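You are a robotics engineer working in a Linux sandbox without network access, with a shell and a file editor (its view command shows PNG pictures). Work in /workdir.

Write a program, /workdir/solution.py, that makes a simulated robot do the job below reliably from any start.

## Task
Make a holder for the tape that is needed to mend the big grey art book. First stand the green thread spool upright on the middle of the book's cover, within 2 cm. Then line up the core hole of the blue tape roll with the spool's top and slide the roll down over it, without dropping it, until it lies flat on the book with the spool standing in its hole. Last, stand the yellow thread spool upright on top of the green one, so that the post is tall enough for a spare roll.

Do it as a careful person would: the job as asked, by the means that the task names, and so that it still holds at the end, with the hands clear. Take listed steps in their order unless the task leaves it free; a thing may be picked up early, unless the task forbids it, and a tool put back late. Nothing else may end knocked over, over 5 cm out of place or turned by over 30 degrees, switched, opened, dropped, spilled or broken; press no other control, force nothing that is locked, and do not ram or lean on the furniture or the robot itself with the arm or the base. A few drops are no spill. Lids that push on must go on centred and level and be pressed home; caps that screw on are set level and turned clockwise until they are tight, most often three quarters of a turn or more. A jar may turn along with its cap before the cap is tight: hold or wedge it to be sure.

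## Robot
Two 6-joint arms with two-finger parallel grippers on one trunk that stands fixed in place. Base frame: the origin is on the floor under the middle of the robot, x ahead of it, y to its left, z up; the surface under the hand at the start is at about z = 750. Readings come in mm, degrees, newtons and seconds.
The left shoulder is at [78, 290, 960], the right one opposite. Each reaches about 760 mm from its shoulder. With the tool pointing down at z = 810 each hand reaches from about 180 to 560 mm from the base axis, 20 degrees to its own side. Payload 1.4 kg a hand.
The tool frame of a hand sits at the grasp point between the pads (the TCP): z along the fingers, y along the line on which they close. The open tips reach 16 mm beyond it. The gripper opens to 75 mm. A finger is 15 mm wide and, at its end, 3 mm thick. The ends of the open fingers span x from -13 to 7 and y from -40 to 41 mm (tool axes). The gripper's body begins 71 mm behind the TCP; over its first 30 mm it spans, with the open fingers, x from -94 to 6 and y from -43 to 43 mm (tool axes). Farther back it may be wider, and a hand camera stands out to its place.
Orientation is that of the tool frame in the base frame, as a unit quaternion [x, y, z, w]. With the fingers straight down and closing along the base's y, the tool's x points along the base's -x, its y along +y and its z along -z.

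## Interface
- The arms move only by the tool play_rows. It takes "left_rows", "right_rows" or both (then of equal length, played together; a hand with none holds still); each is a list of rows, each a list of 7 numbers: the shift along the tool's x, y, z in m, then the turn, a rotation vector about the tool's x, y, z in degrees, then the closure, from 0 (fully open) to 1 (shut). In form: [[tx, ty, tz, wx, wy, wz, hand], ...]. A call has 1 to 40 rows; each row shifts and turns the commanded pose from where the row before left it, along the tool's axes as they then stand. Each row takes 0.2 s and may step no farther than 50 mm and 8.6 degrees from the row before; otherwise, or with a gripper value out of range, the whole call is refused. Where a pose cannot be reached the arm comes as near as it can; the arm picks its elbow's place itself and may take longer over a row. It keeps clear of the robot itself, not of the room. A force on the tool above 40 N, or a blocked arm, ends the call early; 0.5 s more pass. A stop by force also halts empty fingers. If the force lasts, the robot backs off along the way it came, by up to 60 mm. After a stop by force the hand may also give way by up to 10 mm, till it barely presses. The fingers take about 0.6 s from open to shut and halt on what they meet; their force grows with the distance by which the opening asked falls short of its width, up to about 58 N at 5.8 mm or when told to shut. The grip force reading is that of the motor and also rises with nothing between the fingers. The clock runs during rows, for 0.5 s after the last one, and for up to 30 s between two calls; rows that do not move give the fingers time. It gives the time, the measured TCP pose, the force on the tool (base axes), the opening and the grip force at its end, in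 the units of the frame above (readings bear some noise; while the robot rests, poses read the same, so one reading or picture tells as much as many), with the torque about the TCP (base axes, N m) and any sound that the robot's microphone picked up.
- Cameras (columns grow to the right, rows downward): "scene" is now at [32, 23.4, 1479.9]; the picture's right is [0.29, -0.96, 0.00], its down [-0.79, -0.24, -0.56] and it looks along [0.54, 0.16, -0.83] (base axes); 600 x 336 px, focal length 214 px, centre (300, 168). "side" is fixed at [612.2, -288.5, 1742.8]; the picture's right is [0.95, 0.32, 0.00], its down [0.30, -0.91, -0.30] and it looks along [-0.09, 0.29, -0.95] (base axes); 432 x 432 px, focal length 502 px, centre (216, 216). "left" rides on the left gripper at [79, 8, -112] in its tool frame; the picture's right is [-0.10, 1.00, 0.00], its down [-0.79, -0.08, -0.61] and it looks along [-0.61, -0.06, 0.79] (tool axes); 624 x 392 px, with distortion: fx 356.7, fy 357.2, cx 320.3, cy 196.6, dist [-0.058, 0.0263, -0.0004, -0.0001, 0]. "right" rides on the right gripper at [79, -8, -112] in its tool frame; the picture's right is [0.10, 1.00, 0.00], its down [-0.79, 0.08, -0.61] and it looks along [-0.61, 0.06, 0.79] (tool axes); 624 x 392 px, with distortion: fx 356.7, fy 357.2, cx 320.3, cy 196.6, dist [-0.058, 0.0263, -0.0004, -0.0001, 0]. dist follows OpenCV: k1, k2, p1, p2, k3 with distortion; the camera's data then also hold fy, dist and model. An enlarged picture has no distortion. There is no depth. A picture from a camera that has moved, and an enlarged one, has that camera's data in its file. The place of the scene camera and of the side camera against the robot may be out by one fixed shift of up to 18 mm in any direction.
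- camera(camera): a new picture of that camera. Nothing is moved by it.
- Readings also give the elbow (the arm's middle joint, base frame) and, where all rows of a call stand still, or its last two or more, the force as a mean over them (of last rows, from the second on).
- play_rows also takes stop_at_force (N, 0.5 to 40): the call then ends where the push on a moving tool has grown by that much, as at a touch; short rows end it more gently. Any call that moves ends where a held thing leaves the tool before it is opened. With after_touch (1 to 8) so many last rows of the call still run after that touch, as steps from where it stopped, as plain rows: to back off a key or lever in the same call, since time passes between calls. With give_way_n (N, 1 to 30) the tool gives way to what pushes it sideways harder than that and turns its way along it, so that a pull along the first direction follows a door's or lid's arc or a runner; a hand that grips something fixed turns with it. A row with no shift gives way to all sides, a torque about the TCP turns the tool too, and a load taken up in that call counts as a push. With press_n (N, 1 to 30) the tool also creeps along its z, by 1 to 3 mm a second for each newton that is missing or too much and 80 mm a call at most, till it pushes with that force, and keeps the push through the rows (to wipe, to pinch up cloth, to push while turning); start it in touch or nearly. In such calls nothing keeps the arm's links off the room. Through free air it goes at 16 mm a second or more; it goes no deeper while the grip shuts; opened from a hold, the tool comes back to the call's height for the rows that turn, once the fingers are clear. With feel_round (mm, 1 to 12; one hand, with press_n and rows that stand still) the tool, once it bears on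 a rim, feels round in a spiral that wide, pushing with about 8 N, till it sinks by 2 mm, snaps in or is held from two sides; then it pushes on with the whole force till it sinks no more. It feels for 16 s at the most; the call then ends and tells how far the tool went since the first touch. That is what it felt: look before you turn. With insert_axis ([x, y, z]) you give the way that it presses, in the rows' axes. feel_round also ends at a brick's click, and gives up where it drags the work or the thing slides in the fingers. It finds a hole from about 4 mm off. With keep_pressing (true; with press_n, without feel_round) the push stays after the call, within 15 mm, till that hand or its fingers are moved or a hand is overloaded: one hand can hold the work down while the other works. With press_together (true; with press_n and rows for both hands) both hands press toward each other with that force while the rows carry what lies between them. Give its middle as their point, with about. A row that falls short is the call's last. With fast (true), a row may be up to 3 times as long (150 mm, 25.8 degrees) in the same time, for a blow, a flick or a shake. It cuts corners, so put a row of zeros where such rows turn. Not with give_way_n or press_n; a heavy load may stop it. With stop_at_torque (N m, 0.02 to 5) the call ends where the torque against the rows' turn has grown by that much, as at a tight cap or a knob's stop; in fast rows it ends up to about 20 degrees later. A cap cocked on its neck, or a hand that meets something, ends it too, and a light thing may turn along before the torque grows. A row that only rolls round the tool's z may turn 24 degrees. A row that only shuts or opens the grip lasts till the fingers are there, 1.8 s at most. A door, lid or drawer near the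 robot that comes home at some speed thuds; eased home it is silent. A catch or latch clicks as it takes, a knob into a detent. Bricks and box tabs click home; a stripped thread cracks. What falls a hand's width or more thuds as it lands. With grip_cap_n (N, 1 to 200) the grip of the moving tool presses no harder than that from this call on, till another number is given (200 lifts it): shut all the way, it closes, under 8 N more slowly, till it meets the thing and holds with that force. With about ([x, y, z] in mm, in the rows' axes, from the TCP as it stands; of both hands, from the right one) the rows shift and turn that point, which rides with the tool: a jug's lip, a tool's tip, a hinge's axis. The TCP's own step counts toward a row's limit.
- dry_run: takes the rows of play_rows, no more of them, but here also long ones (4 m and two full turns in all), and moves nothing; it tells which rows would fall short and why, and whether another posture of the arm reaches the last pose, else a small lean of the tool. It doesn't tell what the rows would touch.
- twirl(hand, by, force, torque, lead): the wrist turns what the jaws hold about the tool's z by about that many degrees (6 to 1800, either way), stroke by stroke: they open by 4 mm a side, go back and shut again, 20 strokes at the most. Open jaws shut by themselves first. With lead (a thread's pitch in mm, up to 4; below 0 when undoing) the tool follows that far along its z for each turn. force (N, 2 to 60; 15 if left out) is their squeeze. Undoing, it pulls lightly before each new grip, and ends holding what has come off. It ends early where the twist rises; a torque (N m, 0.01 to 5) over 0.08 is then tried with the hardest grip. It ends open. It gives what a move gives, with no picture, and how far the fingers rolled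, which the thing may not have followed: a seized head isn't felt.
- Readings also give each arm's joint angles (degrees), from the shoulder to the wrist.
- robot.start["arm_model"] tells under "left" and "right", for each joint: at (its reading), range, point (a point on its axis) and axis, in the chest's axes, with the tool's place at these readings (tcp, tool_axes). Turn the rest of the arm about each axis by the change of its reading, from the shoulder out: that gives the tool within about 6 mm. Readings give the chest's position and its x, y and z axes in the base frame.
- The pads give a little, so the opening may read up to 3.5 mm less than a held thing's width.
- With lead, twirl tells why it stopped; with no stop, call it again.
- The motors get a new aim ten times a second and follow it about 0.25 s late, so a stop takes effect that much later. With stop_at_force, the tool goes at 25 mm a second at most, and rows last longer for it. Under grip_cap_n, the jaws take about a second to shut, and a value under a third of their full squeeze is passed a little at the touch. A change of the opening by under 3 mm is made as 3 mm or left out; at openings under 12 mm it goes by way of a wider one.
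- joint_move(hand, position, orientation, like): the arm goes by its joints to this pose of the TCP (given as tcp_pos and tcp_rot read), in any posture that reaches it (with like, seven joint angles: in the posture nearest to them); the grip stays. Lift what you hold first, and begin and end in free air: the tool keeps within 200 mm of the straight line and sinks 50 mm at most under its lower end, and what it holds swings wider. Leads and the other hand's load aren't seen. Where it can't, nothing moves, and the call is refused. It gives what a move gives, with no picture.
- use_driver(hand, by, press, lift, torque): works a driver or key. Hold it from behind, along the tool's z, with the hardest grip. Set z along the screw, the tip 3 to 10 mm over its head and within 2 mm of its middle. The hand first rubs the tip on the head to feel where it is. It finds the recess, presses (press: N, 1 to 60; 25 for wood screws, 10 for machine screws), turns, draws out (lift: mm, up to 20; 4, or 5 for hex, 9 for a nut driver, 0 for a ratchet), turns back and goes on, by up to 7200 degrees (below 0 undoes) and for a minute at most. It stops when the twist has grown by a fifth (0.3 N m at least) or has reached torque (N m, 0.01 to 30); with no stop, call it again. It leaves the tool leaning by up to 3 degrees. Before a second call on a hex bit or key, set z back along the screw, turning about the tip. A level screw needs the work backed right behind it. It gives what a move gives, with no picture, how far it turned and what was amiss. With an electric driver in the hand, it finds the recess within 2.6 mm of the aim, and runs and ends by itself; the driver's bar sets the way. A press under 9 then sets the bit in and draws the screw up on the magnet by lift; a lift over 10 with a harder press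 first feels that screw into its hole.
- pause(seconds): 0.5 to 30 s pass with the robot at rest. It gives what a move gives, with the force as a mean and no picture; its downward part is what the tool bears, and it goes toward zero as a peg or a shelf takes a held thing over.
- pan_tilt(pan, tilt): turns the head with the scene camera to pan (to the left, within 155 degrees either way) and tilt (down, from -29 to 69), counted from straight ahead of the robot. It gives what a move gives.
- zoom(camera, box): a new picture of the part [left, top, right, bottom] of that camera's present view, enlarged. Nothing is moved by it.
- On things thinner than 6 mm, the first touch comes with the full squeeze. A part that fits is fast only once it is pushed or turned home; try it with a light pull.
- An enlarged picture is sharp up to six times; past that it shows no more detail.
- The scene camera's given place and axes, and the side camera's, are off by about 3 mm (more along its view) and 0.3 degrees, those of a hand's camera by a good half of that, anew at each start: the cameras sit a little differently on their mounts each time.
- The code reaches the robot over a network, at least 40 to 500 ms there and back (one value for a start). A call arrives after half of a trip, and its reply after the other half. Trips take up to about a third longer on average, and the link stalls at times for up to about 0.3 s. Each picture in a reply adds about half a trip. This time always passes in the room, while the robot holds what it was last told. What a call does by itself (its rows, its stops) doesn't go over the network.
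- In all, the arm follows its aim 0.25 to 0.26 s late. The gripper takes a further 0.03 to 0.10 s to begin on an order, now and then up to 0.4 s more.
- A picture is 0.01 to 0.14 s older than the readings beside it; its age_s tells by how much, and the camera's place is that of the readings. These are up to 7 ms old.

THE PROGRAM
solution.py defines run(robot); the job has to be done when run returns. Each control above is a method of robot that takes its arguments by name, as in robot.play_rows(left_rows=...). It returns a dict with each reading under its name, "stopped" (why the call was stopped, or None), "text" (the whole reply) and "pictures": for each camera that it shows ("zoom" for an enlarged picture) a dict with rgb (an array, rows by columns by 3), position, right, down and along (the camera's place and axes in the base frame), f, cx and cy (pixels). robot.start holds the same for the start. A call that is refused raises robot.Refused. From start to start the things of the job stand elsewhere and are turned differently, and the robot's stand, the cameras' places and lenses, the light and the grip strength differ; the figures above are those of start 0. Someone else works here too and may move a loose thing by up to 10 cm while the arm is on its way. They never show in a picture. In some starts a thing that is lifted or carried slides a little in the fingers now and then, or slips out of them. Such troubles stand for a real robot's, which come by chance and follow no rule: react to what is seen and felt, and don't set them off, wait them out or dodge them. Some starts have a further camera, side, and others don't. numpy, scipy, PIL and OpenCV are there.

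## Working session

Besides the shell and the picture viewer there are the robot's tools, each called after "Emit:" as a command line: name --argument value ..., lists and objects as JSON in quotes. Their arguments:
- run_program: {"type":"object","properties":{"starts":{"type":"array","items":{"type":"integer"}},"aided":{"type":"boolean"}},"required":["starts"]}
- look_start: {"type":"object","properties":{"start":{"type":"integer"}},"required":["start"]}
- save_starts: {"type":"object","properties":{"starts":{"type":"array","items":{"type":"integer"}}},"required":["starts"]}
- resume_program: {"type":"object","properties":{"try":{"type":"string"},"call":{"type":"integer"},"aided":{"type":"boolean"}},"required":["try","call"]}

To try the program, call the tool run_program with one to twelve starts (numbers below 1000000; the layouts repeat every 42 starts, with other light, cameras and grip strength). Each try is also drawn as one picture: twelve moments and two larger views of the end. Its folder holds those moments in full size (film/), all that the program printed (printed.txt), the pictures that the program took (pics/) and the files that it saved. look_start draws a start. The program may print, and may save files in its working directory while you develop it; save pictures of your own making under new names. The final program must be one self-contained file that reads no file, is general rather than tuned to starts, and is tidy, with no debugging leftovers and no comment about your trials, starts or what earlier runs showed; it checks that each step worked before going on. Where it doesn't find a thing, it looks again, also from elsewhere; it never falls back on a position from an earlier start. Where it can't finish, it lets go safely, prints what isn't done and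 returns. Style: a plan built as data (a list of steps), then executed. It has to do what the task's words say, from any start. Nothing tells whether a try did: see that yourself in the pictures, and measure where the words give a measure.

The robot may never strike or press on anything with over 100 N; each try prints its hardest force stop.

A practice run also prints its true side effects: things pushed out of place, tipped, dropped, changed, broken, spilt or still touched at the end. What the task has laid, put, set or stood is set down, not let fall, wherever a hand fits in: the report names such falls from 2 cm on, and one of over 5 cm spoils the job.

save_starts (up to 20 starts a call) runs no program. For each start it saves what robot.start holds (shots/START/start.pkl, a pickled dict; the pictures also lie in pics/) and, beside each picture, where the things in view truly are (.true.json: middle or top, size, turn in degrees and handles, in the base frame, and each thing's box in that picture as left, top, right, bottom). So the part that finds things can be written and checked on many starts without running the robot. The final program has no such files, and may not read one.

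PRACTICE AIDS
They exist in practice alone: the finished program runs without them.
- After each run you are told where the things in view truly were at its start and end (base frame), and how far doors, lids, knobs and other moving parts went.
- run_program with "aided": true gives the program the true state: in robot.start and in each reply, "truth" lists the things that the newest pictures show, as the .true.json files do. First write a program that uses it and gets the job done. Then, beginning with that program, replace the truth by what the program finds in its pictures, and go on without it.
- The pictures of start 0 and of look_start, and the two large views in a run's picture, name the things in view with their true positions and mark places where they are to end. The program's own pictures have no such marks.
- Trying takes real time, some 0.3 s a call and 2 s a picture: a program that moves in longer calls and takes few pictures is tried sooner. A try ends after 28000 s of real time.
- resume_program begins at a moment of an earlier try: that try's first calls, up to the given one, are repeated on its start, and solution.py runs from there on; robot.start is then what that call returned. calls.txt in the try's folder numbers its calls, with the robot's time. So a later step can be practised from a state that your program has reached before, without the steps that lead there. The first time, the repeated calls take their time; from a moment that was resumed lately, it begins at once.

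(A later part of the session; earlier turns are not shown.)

```bash
cd /workdir && mkdir -p dev && cat > dev/list.py <<'E'
import pickle,json,glob,os
import numpy as np
for n in sorted(int(d) for d in os.listdir('shots')):
    s=pickle.load(open(f'shots/{n}/start.pkl','rb'))
    th={}
    for f in glob.glob(f'shots/{n}/pics/*.true.json'):
        for t in json.load(open(f))['things']:
            th[(t['name'],tuple(t['centre']))]=t
    print(n,'head',s['head pan, tilt'],'L',s['left_tcp_pos'],'R',s['right_tcp_pos'],'chest',s['chest position'], 'side',s['pictures'].get('side',{}).get('position'), s['pictures']['scene']['f'],s['pictures']['scene']['rgb'].shape)
    for k in sorted(th):
        t=th[k]; print('     ',t['name'],t['centre'],t['size'],t['yaw'],t['tilt'],t['foot_top_z'])
E
python3 dev/list.py
```

```text
0 head [16.7, 55.7] L [302.5, 144.5, 986.4] R [350.3, -180.7, 960.6] chest [-0.0, 0.1, 960.0] side [ 612.2 -288.5 1742.8] 214.0 (336, 600, 3)
      art book [647.0, 142.0, 768.0] [260.0, 300.0, 36.0] 89.0 0 [750.0, 786.0]
      masking tape [664.0, -215.0, 762.0] [112.0, 112.0, 25.0] -40.0 0 [750.0, 775.0]
      thread spool [465.0, 22.0, 777.0] [34.0, 34.0, 54.0] -91.0 0 [750.0, 804.0]
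      thread spool [488.0, -85.0, 777.0] [34.0, 34.0, 54.0] 61.0 0 [750.0, 804.0]
1 head [-6.6, 52.6] L [313.8, 109.2, 960.5] R [238.5, -487.7, 1003.9] chest [0.1, -0.1, 960.2] side [ 732.3 -329.  1805.2] 261.8 (336, 600, 3)
      art book [641.0, 113.0, 768.0] [260.0, 300.0, 36.0] 11.0 0 [750.0, 786.0]
      masking tape [739.0, -177.0, 762.0] [112.0, 112.0, 25.0] -123.0 0 [750.0, 775.0]
      thread spool [502.0, -252.0, 777.0] [34.0, 34.0, 54.0] 148.0 0 [750.0, 804.0]
      thread spool [535.0, -141.0, 777.0] [34.0, 34.0, 54.0] 179.0 0 [750.0, 804.0]
2 head [-12.3, 45.4] L [312.2, 115.6, 961.1] R [272.1, -193.3, 1023.8] chest [0.1, -0.0, 959.8] side [ 674.5  281.4 1716.9] 234.2 (336, 600, 3)
      art book [636.0, 123.0, 768.0] [260.0, 300.0, 36.0] -98.0 0 [750.0, 786.0]
      masking tape [742.0, -184.0, 762.0] [112.0, 112.0, 25.0] 175.0 0 [750.0, 775.0]
      thread spool [486.0, -164.0, 777.0] [34.0, 34.0, 54.0] -5.0 0 [750.0, 804.0]
      thread spool [641.0, -247.0, 777.0] [34.0, 34.0, 54.0] -141.0 0 [750.0, 804.0]
3 head [-6.9, 54.2] L [341.3, 196.2, 960.6] R [307.2, -124.4, 961.4] chest [-0.0, 0.1, 959.9] side [ 640.9 -158.5 1740.2] 276.3 (336, 600, 3)
      art book [661.0, 191.0, 768.0] [260.0, 300.0, 36.0] 92.0 0 [750.0, 786.0]
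      masking tape [728.0, -123.0, 762.0] [112.0, 112.0, 25.0] 33.0 0 [750.0, 775.0]
      thread spool [497.0, 13.0, 777.0] [34.0, 34.0, 54.0] -31.0 0 [750.0, 804.0]
      thread spool [507.0, -93.0, 777.0] [34.0, 34.0, 54.0] 72.0 0 [750.0, 804.0]
4 head [-5.8, 48.5] L [305.9, 130.3, 960.7] R [314.2, -112.0, 961.0] chest [0.0, 0.2, 960.2] side [ 701.9   41.6 2071.9] 276.2 (336, 600, 3)
      art book [592.0, 178.0, 768.0] [260.0, 300.0, 36.0] 5.0 0 [750.0, 786.0]
      masking tape [724.0, -145.0, 762.0] [112.0, 112.0, 25.0] 71.0 0 [750.0, 775.0]
      thread spool [462.0, -120.0, 777.0] [34.0, 34.0, 54.0] -73.0 0 [750.0, 804.0]
      thread spool [525.0, -31.0, 777.0] [34.0, 34.0, 54.0] -56.0 0 [750.0, 804.0]
5 head [12.8, 53.6] L [310.1, 122.0, 960.9] R [254.1, -473.1, 1001.5] chest [-0.0, -0.0, 960.2] side [ 798.2 -304.3 1791.1] 257.1 (336, 600, 3)
      art book [637.0, 168.0, 768.0] [260.0, 300.0, 36.0] 175.0 0 [750.0, 786.0]
      masking tape [716.0, -125.0, 762.0] [112.0, 112.0, 25.0] -116.0 0 [750.0, 775.0]
      thread spool [570.0, -104.0, 777.0] [34.0, 34.0, 54.0] 9.0 0 [750.0, 804.0]
      thread spool [572.0, -190.0, 777.0] [34.0, 34.0, 54.0] 147.0 0 [750.0, 804.0]
6 head [-26.7, 62.0] L [269.5, 47.0, 961.2] R [324.2, -223.1, 998.2] chest [0.2, -0.1, 959.8] side [ 729.9   59.7 1740.2] 256.8 (336, 600, 3)
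      art book [603.0, 59.0, 768.0] [260.0, 300.0, 36.0] -173.0 0 [750.0, 786.0]
      masking tape [579.0, -323.0, 762.0] [112.0, 112.0, 25.0] 66.0 0 [750.0, 775.0]
      thread spool [397.0, -222.0, 777.0] [34.0, 34.0, 54.0] -81.0 0 [750.0, 804.0]
      thread spool [578.0, -164.0, 777.0] [34.0, 34.0, 54.0] -111.0 0 [750.0, 804.0]
7 head [-3.1, 51.2] L [266.9, 52.9, 999.3] R [284.8, -566.4, 961.1] chest [0.0, -0.1, 960.0] side [ 399.2  -60.9 1844.3] 258.5 (336, 600, 3)
      art book [605.0, 125.0, 768.0] [260.0, 300.0, 36.0] -176.0 0 [750.0, 786.0]
      masking tape [729.0, -252.0, 762.0] [112.0, 112.0, 25.0] 29.0 0 [750.0, 775.0]
      thread spool [520.0, -179.0, 777.0] [34.0, 34.0, 54.0] 166.0 0 [750.0, 804.0]
      thread spool [590.0, -257.0, 777.0] [34.0, 34.0, 54.0] -151.0 0 [750.0, 804.0]
8 head [-25.5, 62.3] L [270.6, 42.4, 961.1] R [345.4, -260.8, 961.0] chest [0.1, 0.0, 960.0] side [ 616.9 -194.3 1736.5] 226.8 (336, 600, 3)
      art book [582.0, 64.0, 768.0] [260.0, 300.0, 36.0] 8.0 0 [750.0, 786.0]
      masking tape [691.0, -243.0, 762.0] [112.0, 112.0, 25.0] -98.0 0 [750.0, 775.0]
      thread spool [466.0, -150.0, 777.0] [34.0, 34.0, 54.0] 65.0 0 [750.0, 804.0]
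      thread spool [500.0, -302.0, 777.0] [34.0, 34.0, 54.0] -133.0 0 [750.0, 804.0]
9 head [-6.7, 60.0] L [272.4, 28.4, 961.2] R [299.9, -256.2, 960.2] chest [0.0, -0.0, 960.0] side [ 561.8 -379.6 1725.3] 234.4 (336, 600, 3)
      art book [655.0, -25.0, 768.0] [260.0, 300.0, 36.0] -176.0 0 [750.0, 786.0]
      masking tape [786.0, -311.0, 762.0] [112.0, 112.0, 25.0] -46.0 0 [750.0, 775.0]
      thread spool [451.0, -398.0, 777.0] [34.0, 34.0, 54.0] -121.0 0 [750.0, 804.0]
      thread spool [477.0, -143.0, 777.0] [34.0, 34.0, 54.0] -81.0 0 [750.0, 804.0]
10 head [2.9, 60.8] L [336.6, 206.1, 960.8] R [320.9, -88.1, 960.6] chest [-0.0, 0.0, 960.0] side [ 790.5  125.9 2014.4] 219.0 (336, 600, 3)
      art book [372.0, 255.0, 768.0] [260.0, 300.0, 36.0] -4.0 0 [750.0, 786.0]
      blank watercolour board [565.0, 455.0, 751.0] [120.0, 100.0, 2.0] -90.0 0 [750.0, 752.0]
      masking tape [641.0, -46.0, 762.0] [112.0, 112.0, 25.0] -115.0 0 [750.0, 775.0]
      thread spool [376.0, -202.0, 777.0] [34.0, 34.0, 54.0] -133.0 0 [750.0, 804.0]
      thread spool [522.0, 49.0, 777.0] [34.0, 34.0, 54.0] -17.0 0 [750.0, 804.0]
      watercolour pan [670.0, 425.0, 758.0] [70.0, 48.0, 16.0] -180.0 0 [750.0, 766.0]
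11 head [10.5, 62.3] L [264.6, 61.8, 961.0] R [336.8, -205.4, 960.8] chest [0.1, 0.1, 959.9] side [ 734.7  156.9 1736.8] 265.2 (336, 600, 3)
      art book [638.0, 108.0, 768.0] [260.0, 300.0, 36.0] -176.0 0 [750.0, 786.0]
      masking tape [698.0, -256.0, 762.0] [112.0, 112.0, 25.0] 116.0 0 [750.0, 775.0]
      thread spool [474.0, -214.0, 777.0] [34.0, 34.0, 54.0] -68.0 0 [750.0, 804.0]
      thread spool [498.0, -131.0, 777.0] [34.0, 34.0, 54.0] -18.0 0 [750.0, 804.0]
12 head [11.9, 42.4] L [262.1, 80.4, 995.2] R [300.0, -145.2, 960.3] chest [-0.1, 0.0, 960.0] side [ 423.3 -122.  1754.6] 201.6 (336, 600, 3)
      art book [661.0, 164.0, 768.0] [260.0, 300.0, 36.0] 10.0 0 [750.0, 786.0]
      masking tape [681.0, -81.0, 762.0] [112.0, 112.0, 25.0] -97.0 0 [750.0, 775.0]
      thread spool [493.0, -204.0, 777.0] [34.0, 34.0, 54.0] -11.0 0 [750.0, 804.0]
      thread spool [537.0, -82.0, 777.0] [34.0, 34.0, 54.0] 88.0 0 [750.0, 804.0]
13 head [2.9, 61.6] L [261.3, 76.2, 1008.8] R [280.8, -179.8, 1016.7] chest [0.2, -0.1, 960.1] side [ 593.2  156.3 1756.6] 236.6 (336, 600, 3)
      art book [681.0, 64.0, 768.0] [260.0, 300.0, 36.0] 174.0 0 [750.0, 786.0]
      masking tape [777.0, -254.0, 762.0] [112.0, 112.0, 25.0] 10.0 0 [750.0, 775.0]
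      thread spool [487.0, -151.0, 777.0] [34.0, 34.0, 54.0] -9.0 0 [750.0, 804.0]
      thread spool [639.0, -249.0, 777.0] [34.0, 34.0, 54.0] 166.0 0 [750.0, 804.0]
14 head [-6.5, 44.8] L [255.1, 100.6, 1014.4] R [304.1, -137.6, 960.9] chest [0.1, 0.1, 959.9] side [ 511.6   11.  1808.4] 212.0 (336, 600, 3)
      art book [698.0, 213.0, 768.0] [260.0, 300.0, 36.0] 82.0 0 [750.0, 786.0]
      masking tape [688.0, -103.0, 762.0] [112.0, 112.0, 25.0] -165.0 0 [750.0, 775.0]
      thread spool [481.0, 30.0, 777.0] [34.0, 34.0, 54.0] 95.0 0 [750.0, 804.0]
      thread spool [575.0, -182.0, 777.0] [34.0, 34.0, 54.0] 79.0 0 [750.0, 804.0]
15 head [2.0, 47.3] L [253.2, 98.6, 1008.3] R [310.1, -123.0, 960.9] chest [-0.1, 0.1, 960.2] side [ 581.9  247.4 1740.4] 254.5 (336, 600, 3)
      art book [597.0, 158.0, 768.0] [260.0, 300.0, 36.0] -9.0 0 [750.0, 786.0]
      masking tape [712.0, -106.0, 762.0] [112.0, 112.0, 25.0] -110.0 0 [750.0, 775.0]
      thread spool [581.0, -275.0, 777.0] [34.0, 34.0, 54.0] -112.0 0 [750.0, 804.0]
      thread spool [597.0, -68.0, 777.0] [34.0, 34.0, 54.0] -68.0 0 [750.0, 804.0]
16 head [-29.4, 48.2] L [270.8, -10.1, 960.8] R [269.6, -287.2, 1010.6] chest [0.0, 0.0, 960.1] side [ 585.5 -361.4 1740.7] 245.9 (336, 600, 3)
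      art book [618.0, -66.0, 768.0] [260.0, 300.0, 36.0] 84.0 0 [750.0, 786.0]
      masking tape [724.0, -325.0, 762.0] [112.0, 112.0, 25.0] -115.0 0 [750.0, 775.0]
      thread spool [398.0, -274.0, 777.0] [34.0, 34.0, 54.0] -162.0 0 [750.0, 804.0]
      thread spool [454.0, -366.0, 777.0] [34.0, 34.0, 54.0] 127.0 0 [750.0, 804.0]
17 head [-11.5, 58.1] L [303.6, 135.9, 961.0] R [307.8, -122.2, 998.5] chest [0.0, -0.2, 960.0] side [ 730.  -299.4 1721.6] 276.8 (336, 600, 3)
      art book [712.0, 128.0, 768.0] [260.0, 300.0, 36.0] -177.0 0 [750.0, 786.0]
      masking tape [707.0, -219.0, 762.0] [112.0, 112.0, 25.0] -146.0 0 [750.0, 775.0]
      thread spool [556.0, -141.0, 777.0] [34.0, 34.0, 54.0] 161.0 0 [750.0, 804.0]
      thread spool [663.0, -67.0, 777.0] [34.0, 34.0, 54.0] -107.0 0 [750.0, 804.0]
18 head [-11.8, 50.3] L [269.2, 46.4, 1003.6] R [324.9, -294.5, 984.4] chest [0.1, 0.0, 960.1] side [ 763.9  -85.3 1670.8] 228.1 (336, 600, 3)
      art book [573.0, -16.0, 768.0] [260.0, 300.0, 36.0] 50.0 0 [750.0, 786.0]
      masking tape [472.0, -363.0, 762.0] [112.0, 112.0, 25.0] -50.0 0 [750.0, 775.0]
      thread spool [306.0, -146.0, 777.0] [34.0, 34.0, 54.0] -170.0 0 [750.0, 804.0]
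      thread spool [380.0, -136.0, 777.0] [34.0, 34.0, 54.0] 74.0 0 [750.0, 804.0]
19 head [-11.8, 57.6] L [309.4, 128.9, 960.5] R [288.1, -169.9, 987.0] chest [0.1, 0.0, 959.9] side [ 581.3  269.  1740.5] 220.8 (336, 600, 3)
      art book [656.0, 108.0, 768.0] [260.0, 300.0, 36.0] -70.0 0 [750.0, 786.0]
      masking tape [677.0, -215.0, 762.0] [112.0, 112.0, 25.0] 68.0 0 [750.0, 775.0]
      thread spool [508.0, -204.0, 777.0] [34.0, 34.0, 54.0] 115.0 0 [750.0, 804.0]
      thread spool [636.0, -105.0, 777.0] [34.0, 34.0, 54.0] 7.0 0 [750.0, 804.0]
20 head [0.4, 57.9] L [267.6, 60.0, 983.4] R [290.0, -164.7, 1005.9] chest [-0.1, -0.1, 959.9] side [ 670.  -148.8 1775.6] 251.4 (336, 600, 3)
      art book [648.0, 117.0, 768.0] [260.0, 300.0, 36.0] 89.0 0 [750.0, 786.0]
      masking tape [730.0, -268.0, 762.0] [112.0, 112.0, 25.0] -21.0 0 [750.0, 775.0]
      thread spool [441.0, -211.0, 777.0] [34.0, 34.0, 54.0] -34.0 0 [750.0, 804.0]
      thread spool [482.0, -53.0, 777.0] [34.0, 34.0, 54.0] -93.0 0 [750.0, 804.0]
21 head [11.4, 48.9] L [254.1, 96.8, 1011.3] R [253.9, -96.8, 1014.5] chest [0.1, -0.2, 959.9] side [ 398.1  126.8 1747.8] 221.5 (336, 600, 3)
      art book [630.0, 181.0, 768.0] [260.0, 300.0, 36.0] 0.0 0 [750.0, 786.0]
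      masking tape [745.0, -192.0, 762.0] [112.0, 112.0, 25.0] -150.0 0 [750.0, 775.0]
      thread spool [494.0, -114.0, 777.0] [34.0, 34.0, 54.0] -92.0 0 [750.0, 804.0]
      thread spool [702.0, -23.0, 777.0] [34.0, 34.0, 54.0] 158.0 0 [750.0, 804.0]
22 head [27.8, 58.9] L [301.3, 258.9, 988.8] R [270.0, -32.9, 960.9] chest [-0.1, 0.2, 960.0] side [ 303.6  -93.2 2029.4] 256.1 (336, 600, 3)
      art book [524.0, 309.0, 768.0] [260.0, 300.0, 36.0] -90.0 0 [750.0, 786.0]
      masking tape [754.0, 33.0, 762.0] [112.0, 112.0, 25.0] -173.0 0 [750.0, 775.0]
      thread spool [463.0, 104.0, 777.0] [34.0, 34.0, 54.0] 30.0 0 [750.0, 804.0]
      thread spool [474.0, -122.0, 777.0] [34.0, 34.0, 54.0] -154.0 0 [750.0, 804.0]
23 head [4.5, 59.1] L [319.0, 97.1, 961.3] R [317.5, -233.9, 960.3] chest [-0.1, 0.1, 960.1] side [ 544.5  213.3 1764.3] 247.0 (336, 600, 3)
      art book [683.0, 96.0, 768.0] [260.0, 300.0, 36.0] 98.0 0 [750.0, 786.0]
      masking tape [763.0, -229.0, 762.0] [112.0, 112.0, 25.0] 21.0 0 [750.0, 775.0]
      thread spool [483.0, -97.0, 777.0] [34.0, 34.0, 54.0] 88.0 0 [750.0, 804.0]
      thread spool [553.0, -263.0, 777.0] [34.0, 34.0, 54.0] 59.0 0 [750.0, 804.0]
24 head [19.2, 44.7] L [284.0, 175.4, 990.7] R [307.7, -128.3, 961.0] chest [0.0, -0.1, 960.2] side [ 638.9  355.7 1705.5] 216.2 (336, 600, 3)
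      art book [587.0, 241.0, 768.0] [260.0, 300.0, 36.0] 92.0 0 [750.0, 786.0]
      masking tape [639.0, -133.0, 762.0] [112.0, 112.0, 25.0] -73.0 0 [750.0, 775.0]
      thread spool [521.0, -65.0, 777.0] [34.0, 34.0, 54.0] 37.0 0 [750.0, 804.0]
      thread spool [649.0, 9.0, 777.0] [34.0, 34.0, 54.0] -154.0 0 [750.0, 804.0]
25 head [1.0, 44.0] L [311.1, 117.1, 961.0] R [335.4, -207.4, 960.3] chest [-0.2, -0.1, 959.9] side [ 354.3  158.8 1712.9] 262.3 (336, 600, 3)
      art book [646.0, 131.0, 768.0] [260.0, 300.0, 36.0] 177.0 0 [750.0, 786.0]
      masking tape [759.0, -251.0, 762.0] [112.0, 112.0, 25.0] -155.0 0 [750.0, 775.0]
      thread spool [595.0, -207.0, 777.0] [34.0, 34.0, 54.0] -11.0 0 [750.0, 804.0]
      thread spool [700.0, -134.0, 777.0] [34.0, 34.0, 54.0] 140.0 0 [750.0, 804.0]
26 head [6.9, 48.8] L [288.5, 167.0, 988.6] R [309.3, -122.7, 1004.9] chest [0.1, 0.0, 960.0] side [ 299.4 -251.1 2080.7] 246.8 (336, 600, 3)
      art book [718.0, 168.0, 768.0] [260.0, 300.0, 36.0] 1.0 0 [750.0, 786.0]
      masking tape [737.0, -130.0, 762.0] [112.0, 112.0, 25.0] 25.0 0 [750.0, 775.0]
      thread spool [465.0, -200.0, 777.0] [34.0, 34.0, 54.0] -85.0 0 [750.0, 804.0]
      thread spool [491.0, 63.0, 777.0] [34.0, 34.0, 54.0] 9.0 0 [750.0, 804.0]
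27 head [17.2, 53.9] L [313.9, 110.8, 989.9] R [289.3, -164.5, 998.1] chest [-0.0, -0.1, 959.9] side [ 496.4  279.5 1734.6] 234.9 (336, 600, 3)
      art book [617.0, 168.0, 768.0] [260.0, 300.0, 36.0] -80.0 0 [750.0, 786.0]
      masking tape [713.0, -147.0, 762.0] [112.0, 112.0, 25.0] -109.0 0 [750.0, 775.0]
      thread spool [493.0, -166.0, 777.0] [34.0, 34.0, 54.0] -21.0 0 [750.0, 804.0]
      thread spool [511.0, -95.0, 777.0] [34.0, 34.0, 54.0] -76.0 0 [750.0, 804.0]
28 head [7.7, 51.8] L [321.1, 96.2, 960.9] R [351.5, -272.8, 960.6] chest [0.0, 0.0, 959.8] side [ 671.2  277.8 2077.4] 239.9 (336, 600, 3)
      art book [639.0, 86.0, 768.0] [260.0, 300.0, 36.0] 97.0 0 [750.0, 786.0]
      blank watercolour board [665.0, 305.0, 751.0] [120.0, 100.0, 2.0] -90.0 0 [750.0, 752.0]
      masking tape [730.0, -203.0, 762.0] [112.0, 112.0, 25.0] -158.0 0 [750.0, 775.0]
      thread spool [517.0, -153.0, 777.0] [34.0, 34.0, 54.0] 117.0 0 [750.0, 804.0]
      thread spool [595.0, -320.0, 777.0] [34.0, 34.0, 54.0] -126.0 0 [750.0, 804.0]
29 head [3.7, 51.4] L [333.6, 213.6, 986.8] R [310.9, -117.8, 960.1] chest [-0.0, 0.1, 960.1] side [ 619.1  -72.6 1736. ] 215.5 (336, 600, 3)
      art book [565.0, 257.0, 768.0] [260.0, 300.0, 36.0] 107.0 0 [750.0, 786.0]
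      masking tape [643.0, -78.0, 762.0] [112.0, 112.0, 25.0] -36.0 0 [750.0, 775.0]
      thread spool [464.0, -100.0, 777.0] [34.0, 34.0, 54.0] 44.0 0 [750.0, 804.0]
      thread spool [505.0, 1.0, 777.0] [34.0, 34.0, 54.0] -154.0 0 [750.0, 804.0]
30 head [-8.1, 63.8] L [303.4, 130.7, 959.9] R [344.9, -190.6, 960.5] chest [0.1, -0.2, 960.2] side [ 383.6  270.1 1743.8] 208.1 (336, 600, 3)
      art book [645.0, 197.0, 768.0] [260.0, 300.0, 36.0] -93.0 0 [750.0, 786.0]
      masking tape [663.0, -165.0, 762.0] [112.0, 112.0, 25.0] -22.0 0 [750.0, 775.0]
      thread spool [483.0, -247.0, 777.0] [34.0, 34.0, 54.0] 117.0 0 [750.0, 804.0]
      thread spool [518.0, -79.0, 777.0] [34.0, 34.0, 54.0] 106.0 0 [750.0, 804.0]
31 head [15.4, 47.6] L [313.0, 113.1, 961.0] R [376.5, -187.3, 960.4] chest [0.1, -0.0, 960.1] side [ 616.5   30.1 1734.8] 212.5 (336, 600, 3)
      art book [592.0, 183.0, 768.0] [260.0, 300.0, 36.0] -81.0 0 [750.0, 786.0]
      masking tape [754.0, -100.0, 762.0] [112.0, 112.0, 25.0] 105.0 0 [750.0, 775.0]
      thread spool [538.0, -68.0, 777.0] [34.0, 34.0, 54.0] -135.0 0 [750.0, 804.0]
      thread spool [644.0, -196.0, 777.0] [34.0, 34.0, 54.0] 127.0 0 [750.0, 804.0]
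32 head [-27.0, 47.6] L [270.6, 42.3, 960.7] R [287.1, -169.0, 1012.6] chest [0.1, 0.0, 960.2] side [ 604.2  -89.8 1740.7] 203.4 (336, 600, 3)
      art book [622.0, 64.0, 768.0] [260.0, 300.0, 36.0] 92.0 0 [750.0, 786.0]
      masking tape [756.0, -259.0, 762.0] [112.0, 112.0, 25.0] 135.0 0 [750.0, 775.0]
      thread spool [466.0, -191.0, 777.0] [34.0, 34.0, 54.0] 162.0 0 [750.0, 804.0]
      thread spool [517.0, -128.0, 777.0] [34.0, 34.0, 54.0] 14.0 0 [750.0, 804.0]
33 head [6.9, 52.3] L [311.5, 243.4, 985.8] R [319.8, -98.1, 960.4] chest [0.0, -0.0, 960.1] side [ 649.5  234.8 1714.1] 234.8 (336, 600, 3)
      art book [539.0, 301.0, 768.0] [260.0, 300.0, 36.0] 99.0 0 [750.0, 786.0]
      masking tape [719.0, 56.0, 762.0] [112.0, 112.0, 25.0] -125.0 0 [750.0, 775.0]
      thread spool [494.0, 22.0, 777.0] [34.0, 34.0, 54.0] -171.0 0 [750.0, 804.0]
      thread spool [579.0, -76.0, 777.0] [34.0, 34.0, 54.0] 18.0 0 [750.0, 804.0]
34 head [-12.3, 49.9] L [268.5, 43.7, 961.4] R [321.2, -228.3, 993.7] chest [-0.0, -0.1, 960.0] side [ 395.2  -58.2 1741.9] 207.6 (336, 600, 3)
      art book [631.0, 67.0, 768.0] [260.0, 300.0, 36.0] 94.0 0 [750.0, 786.0]
      masking tape [756.0, -171.0, 762.0] [112.0, 112.0, 25.0] 3.0 0 [750.0, 775.0]
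      thread spool [567.0, -188.0, 777.0] [34.0, 34.0, 54.0] -100.0 0 [750.0, 804.0]
      thread spool [637.0, -302.0, 777.0] [34.0, 34.0, 54.0] 160.0 0 [750.0, 804.0]
35 head [7.3, 59.4] L [271.0, 35.5, 961.2] R [298.0, -258.0, 960.3] chest [-0.1, 0.0, 960.1] side [ 534.6 -200.3 1759.4] 277.7 (336, 600, 3)
      art book [667.0, -25.0, 768.0] [260.0, 300.0, 36.0] 3.0 0 [750.0, 786.0]
      masking tape [793.0, -269.0, 762.0] [112.0, 112.0, 25.0] 170.0 0 [750.0, 775.0]
      thread spool [437.0, -213.0, 777.0] [34.0, 34.0, 54.0] -162.0 0 [750.0, 804.0]
      thread spool [543.0, -346.0, 777.0] [34.0, 34.0, 54.0] -42.0 0 [750.0, 804.0]
36 head [-13.3, 62.1] L [269.8, 48.1, 961.0] R [274.8, -189.2, 1029.9] chest [0.0, -0.1, 960.0] side [ 420.9   35.4 1678.6] 202.7 (336, 600, 3)
      art book [437.0, -1.0, 768.0] [260.0, 300.0, 36.0] 133.0 0 [750.0, 786.0]
      blank watercolour board [361.0, 297.0, 751.0] [120.0, 100.0, 2.0] -45.0 0 [750.0, 752.0]
      masking tape [743.0, -47.0, 762.0] [112.0, 112.0, 25.0] 44.0 0 [750.0, 775.0]
      thread spool [528.0, -183.0, 777.0] [34.0, 34.0, 54.0] 22.0 0 [750.0, 804.0]
      thread spool [623.0, -241.0, 777.0] [34.0, 34.0, 54.0] 69.0 0 [750.0, 804.0]
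      wash brush [325.0, 417.0, 755.0] [220.0, 10.0, 10.0] -133.0 0 [750.0, 760.0]
      watercolour pan [414.0, 392.0, 758.0] [70.0, 48.0, 16.0] -135.0 0 [750.0, 766.0]
      watercolour pan [456.0, 350.0, 758.0] [70.0, 48.0, 16.0] -135.0 0 [750.0, 766.0]
37 head [-14.8, 57.9] L [267.3, 51.5, 998.5] R [318.1, -233.5, 960.2] chest [-0.1, -0.1, 960.0] side [ 668.4 -113.4 2103.9] 245.3 (336, 600, 3)
      art book [607.0, -80.0, 768.0] [260.0, 300.0, 36.0] 132.0 0 [750.0, 786.0]
      masking tape [469.0, -285.0, 762.0] [112.0, 112.0, 25.0] -45.0 0 [750.0, 775.0]
      thread spool [316.0, -139.0, 777.0] [34.0, 34.0, 54.0] -22.0 0 [750.0, 804.0]
      thread spool [331.0, -35.0, 777.0] [34.0, 34.0, 54.0] 104.0 0 [750.0, 804.0]
38 head [30.4, 68.2] L [299.1, 148.2, 984.5] R [273.4, -446.9, 978.6] chest [0.0, -0.0, 960.0] side [ 368.4  277.4 1808. ] 243.9 (336, 600, 3)
      art book [516.0, 292.0, 768.0] [260.0, 300.0, 36.0] -91.0 0 [750.0, 786.0]
      masking tape [657.0, -48.0, 762.0] [112.0, 112.0, 25.0] -13.0 0 [750.0, 775.0]
      thread spool [472.0, -70.0, 777.0] [34.0, 34.0, 54.0] -44.0 0 [750.0, 804.0]
      thread spool [552.0, -141.0, 777.0] [34.0, 34.0, 54.0] -67.0 0 [750.0, 804.0]
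39 head [-26.4, 46.6] L [272.1, 29.8, 961.1] R [318.9, -232.6, 1000.9] chest [0.0, 0.1, 960.0] side [ 640.9  123.1 1709.6] 201.8 (336, 600, 3)
      art book [652.0, 31.0, 768.0] [260.0, 300.0, 36.0] 93.0 0 [750.0, 786.0]
      masking tape [818.0, -219.0, 762.0] [112.0, 112.0, 25.0] -166.0 0 [750.0, 775.0]
      thread spool [491.0, -183.0, 777.0] [34.0, 34.0, 54.0] -93.0 0 [750.0, 804.0]
      thread spool [531.0, -313.0, 777.0] [34.0, 34.0, 54.0] -165.0 0 [750.0, 804.0]
40 head [5.3, 52.3] L [324.1, 222.7, 959.9] R [267.3, -57.1, 983.3] chest [-0.1, -0.1, 960.2] side [ 777.7  341.7 1721.6] 263.6 (336, 600, 3)
      art book [642.0, 296.0, 768.0] [260.0, 300.0, 36.0] 89.0 0 [750.0, 786.0]
      masking tape [649.0, -7.0, 762.0] [112.0, 112.0, 25.0] 18.0 0 [750.0, 775.0]
      thread spool [460.0, 128.0, 777.0] [34.0, 34.0, 54.0] -177.0 0 [750.0, 804.0]
      thread spool [482.0, -97.0, 777.0] [34.0, 34.0, 54.0] 17.0 0 [750.0, 804.0]
41 head [-21.4, 45.9] L [265.7, 59.9, 961.4] R [289.5, -160.6, 988.1] chest [-0.0, 0.1, 960.0] side [ 599.1 -115.1 1778. ] 216.3 (336, 600, 3)
      art book [643.0, 97.0, 768.0] [260.0, 300.0, 36.0] -177.0 0 [750.0, 786.0]
      masking tape [646.0, -268.0, 762.0] [112.0, 112.0, 25.0] -38.0 0 [750.0, 775.0]
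      thread spool [451.0, -229.0, 777.0] [34.0, 34.0, 54.0] 118.0 0 [750.0, 804.0]
      thread spool [516.0, -123.0, 777.0] [34.0, 34.0, 54.0] 148.0 0 [750.0, 804.0]
42 head [-18.1, 51.8] L [314.8, 110.3, 958.2] R [350.4, -180.9, 960.3] chest [-0.0, 0.1, 960.1] side [ 556.1   54.5 1791.8] 244.5 (336, 600, 3)
      art book [647.0, 142.0, 768.0] [260.0, 300.0, 36.0] 89.0 0 [750.0, 786.0]
      masking tape [664.0, -215.0, 762.0] [112.0, 112.0, 25.0] -40.0 0 [750.0, 775.0]
      thread spool [465.0, 22.0, 777.0] [34.0, 34.0, 54.0] -91.0 0 [750.0, 804.0]
      thread spool [488.0, -85.0, 777.0] [34.0, 34.0, 54.0] 61.0 0 [750.0, 804.0]
43 head [-6.1, 54.3] L [315.8, 103.5, 960.9] R [339.5, -200.8, 960.6] chest [-0.1, -0.0, 960.1] side [ 692.2 -290.7 1696.1] 267.0 (336, 600, 3)
      art book [641.0, 113.0, 768.0] [260.0, 300.0, 36.0] 11.0 0 [750.0, 786.0]
      masking tape [739.0, -177.0, 762.0] [112.0, 112.0, 25.0] -123.0 0 [750.0, 775.0]
      thread spool [502.0, -252.0, 777.0] [34.0, 34.0, 54.0] 148.0 0 [750.0, 804.0]
      thread spool [535.0, -141.0, 777.0] [34.0, 34.0, 54.0] 179.0 0 [750.0, 804.0]
44 head [20.1, 59.2] L [266.3, 56.5, 1005.0] R [325.5, -222.6, 997.4] chest [-0.2, -0.0, 959.9] side [ 834.8 -120.9 1710.3] 242.7 (336, 600, 3)
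      art book [636.0, 123.0, 768.0] [260.0, 300.0, 36.0] -98.0 0 [750.0, 786.0]
      masking tape [742.0, -184.0, 762.0] [112.0, 112.0, 25.0] 175.0 0 [750.0, 775.0]
      thread spool [486.0, -164.0, 777.0] [34.0, 34.0, 54.0] -5.0 0 [750.0, 804.0]
      thread spool [641.0, -247.0, 777.0] [34.0, 34.0, 54.0] -141.0 0 [750.0, 804.0]
45 head [10.7, 57.1] L [308.2, 123.9, 960.8] R [300.3, -142.0, 960.3] chest [0.1, 0.1, 959.9] side [ 592.4  -58.8 1766. ] 236.6 (336, 600, 3)
      art book [661.0, 191.0, 768.0] [260.0, 300.0, 36.0] 92.0 0 [750.0, 786.0]
      masking tape [728.0, -123.0, 762.0] [112.0, 112.0, 25.0] 33.0 0 [750.0, 775.0]
      thread spool [497.0, 13.0, 777.0] [34.0, 34.0, 54.0] -31.0 0 [750.0, 804.0]
      thread spool [507.0, -93.0, 777.0] [34.0, 34.0, 54.0] 72.0 0 [750.0, 804.0]
84 head [-16.1, 50.6] L [304.2, 137.1, 960.7] R [256.2, -90.5, 1020.1] chest [0.1, 0.1, 960.0] side [ 562.4 -295.8 1745.2] 203.4 (336, 600, 3)
      art book [647.0, 142.0, 768.0] [260.0, 300.0, 36.0] 89.0 0 [750.0, 786.0]
      masking tape [664.0, -215.0, 762.0] [112.0, 112.0, 25.0] -40.0 0 [750.0, 775.0]
      thread spool [465.0, 22.0, 777.0] [34.0, 34.0, 54.0] -91.0 0 [750.0, 804.0]
      thread spool [488.0, -85.0, 777.0] [34.0, 34.0, 54.0] 61.0 0 [750.0, 804.0]
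85 head [-15.6, 47.4] L [324.3, 81.5, 960.5] R [325.2, -222.6, 991.2] chest [0.1, -0.1, 960.0] side [ 481.9  215.1 1733. ] 221.0 (336, 600, 3)
      art book [641.0, 113.0, 768.0] [260.0, 300.0, 36.0] 11.0 0 [750.0, 786.0]
      masking tape [739.0, -177.0, 762.0] [112.0, 112.0, 25.0] -123.0 0 [750.0, 775.0]
      thread spool [502.0, -252.0, 777.0] [34.0, 34.0, 54.0] 148.0 0 [750.0, 804.0]
      thread spool [535.0, -141.0, 777.0] [34.0, 34.0, 54.0] 179.0 0 [750.0, 804.0]
```

```bash
cd /workdir && cat > dev/sheet.py <<'E'
import pickle,sys,cv2
import numpy as np
def sheet(ims,cols):
    h=max(i.shape[0] for i in ims); w=max(i.shape[1] for i in ims)
    rows=(len(ims)+cols-1)//cols
    S=np.zeros((rows*h,cols*w,3),np.uint8)
    for k,i in enumerate(ims):
        S[k//cols*h:k//cols*h+i.shape[0],k%cols*w:k%cols*w+i.shape[1]]=i
    return S
if __name__=='__main__':
    cam=sys.argv[1]; cols=int(sys.argv[2]); ns=[int(a) for a in sys.argv[3:]]
    ims=[]
    for n in ns:
        s=pickle.load(open(f'shots/{n}/start.pkl','rb'))
        im=s['pictures'][cam]['rgb'][:,:,::-1].copy()
        cv2.putText(im,str(n),(5,20),0,0.7,(0,0,255),2); ims.append(im)
    cv2.imwrite('dev/sheet.png',sheet(ims,cols))
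E
python3 dev/sheet.py side 4 0 1 2 3 6 9 10 16 18 22 36 37; cp dev/sheet.png dev/s1.png; python3 dev/sheet.py scene 3 0 1 2 3 6 9 10 16 18 22 36 37
```

```text
(no output)
```

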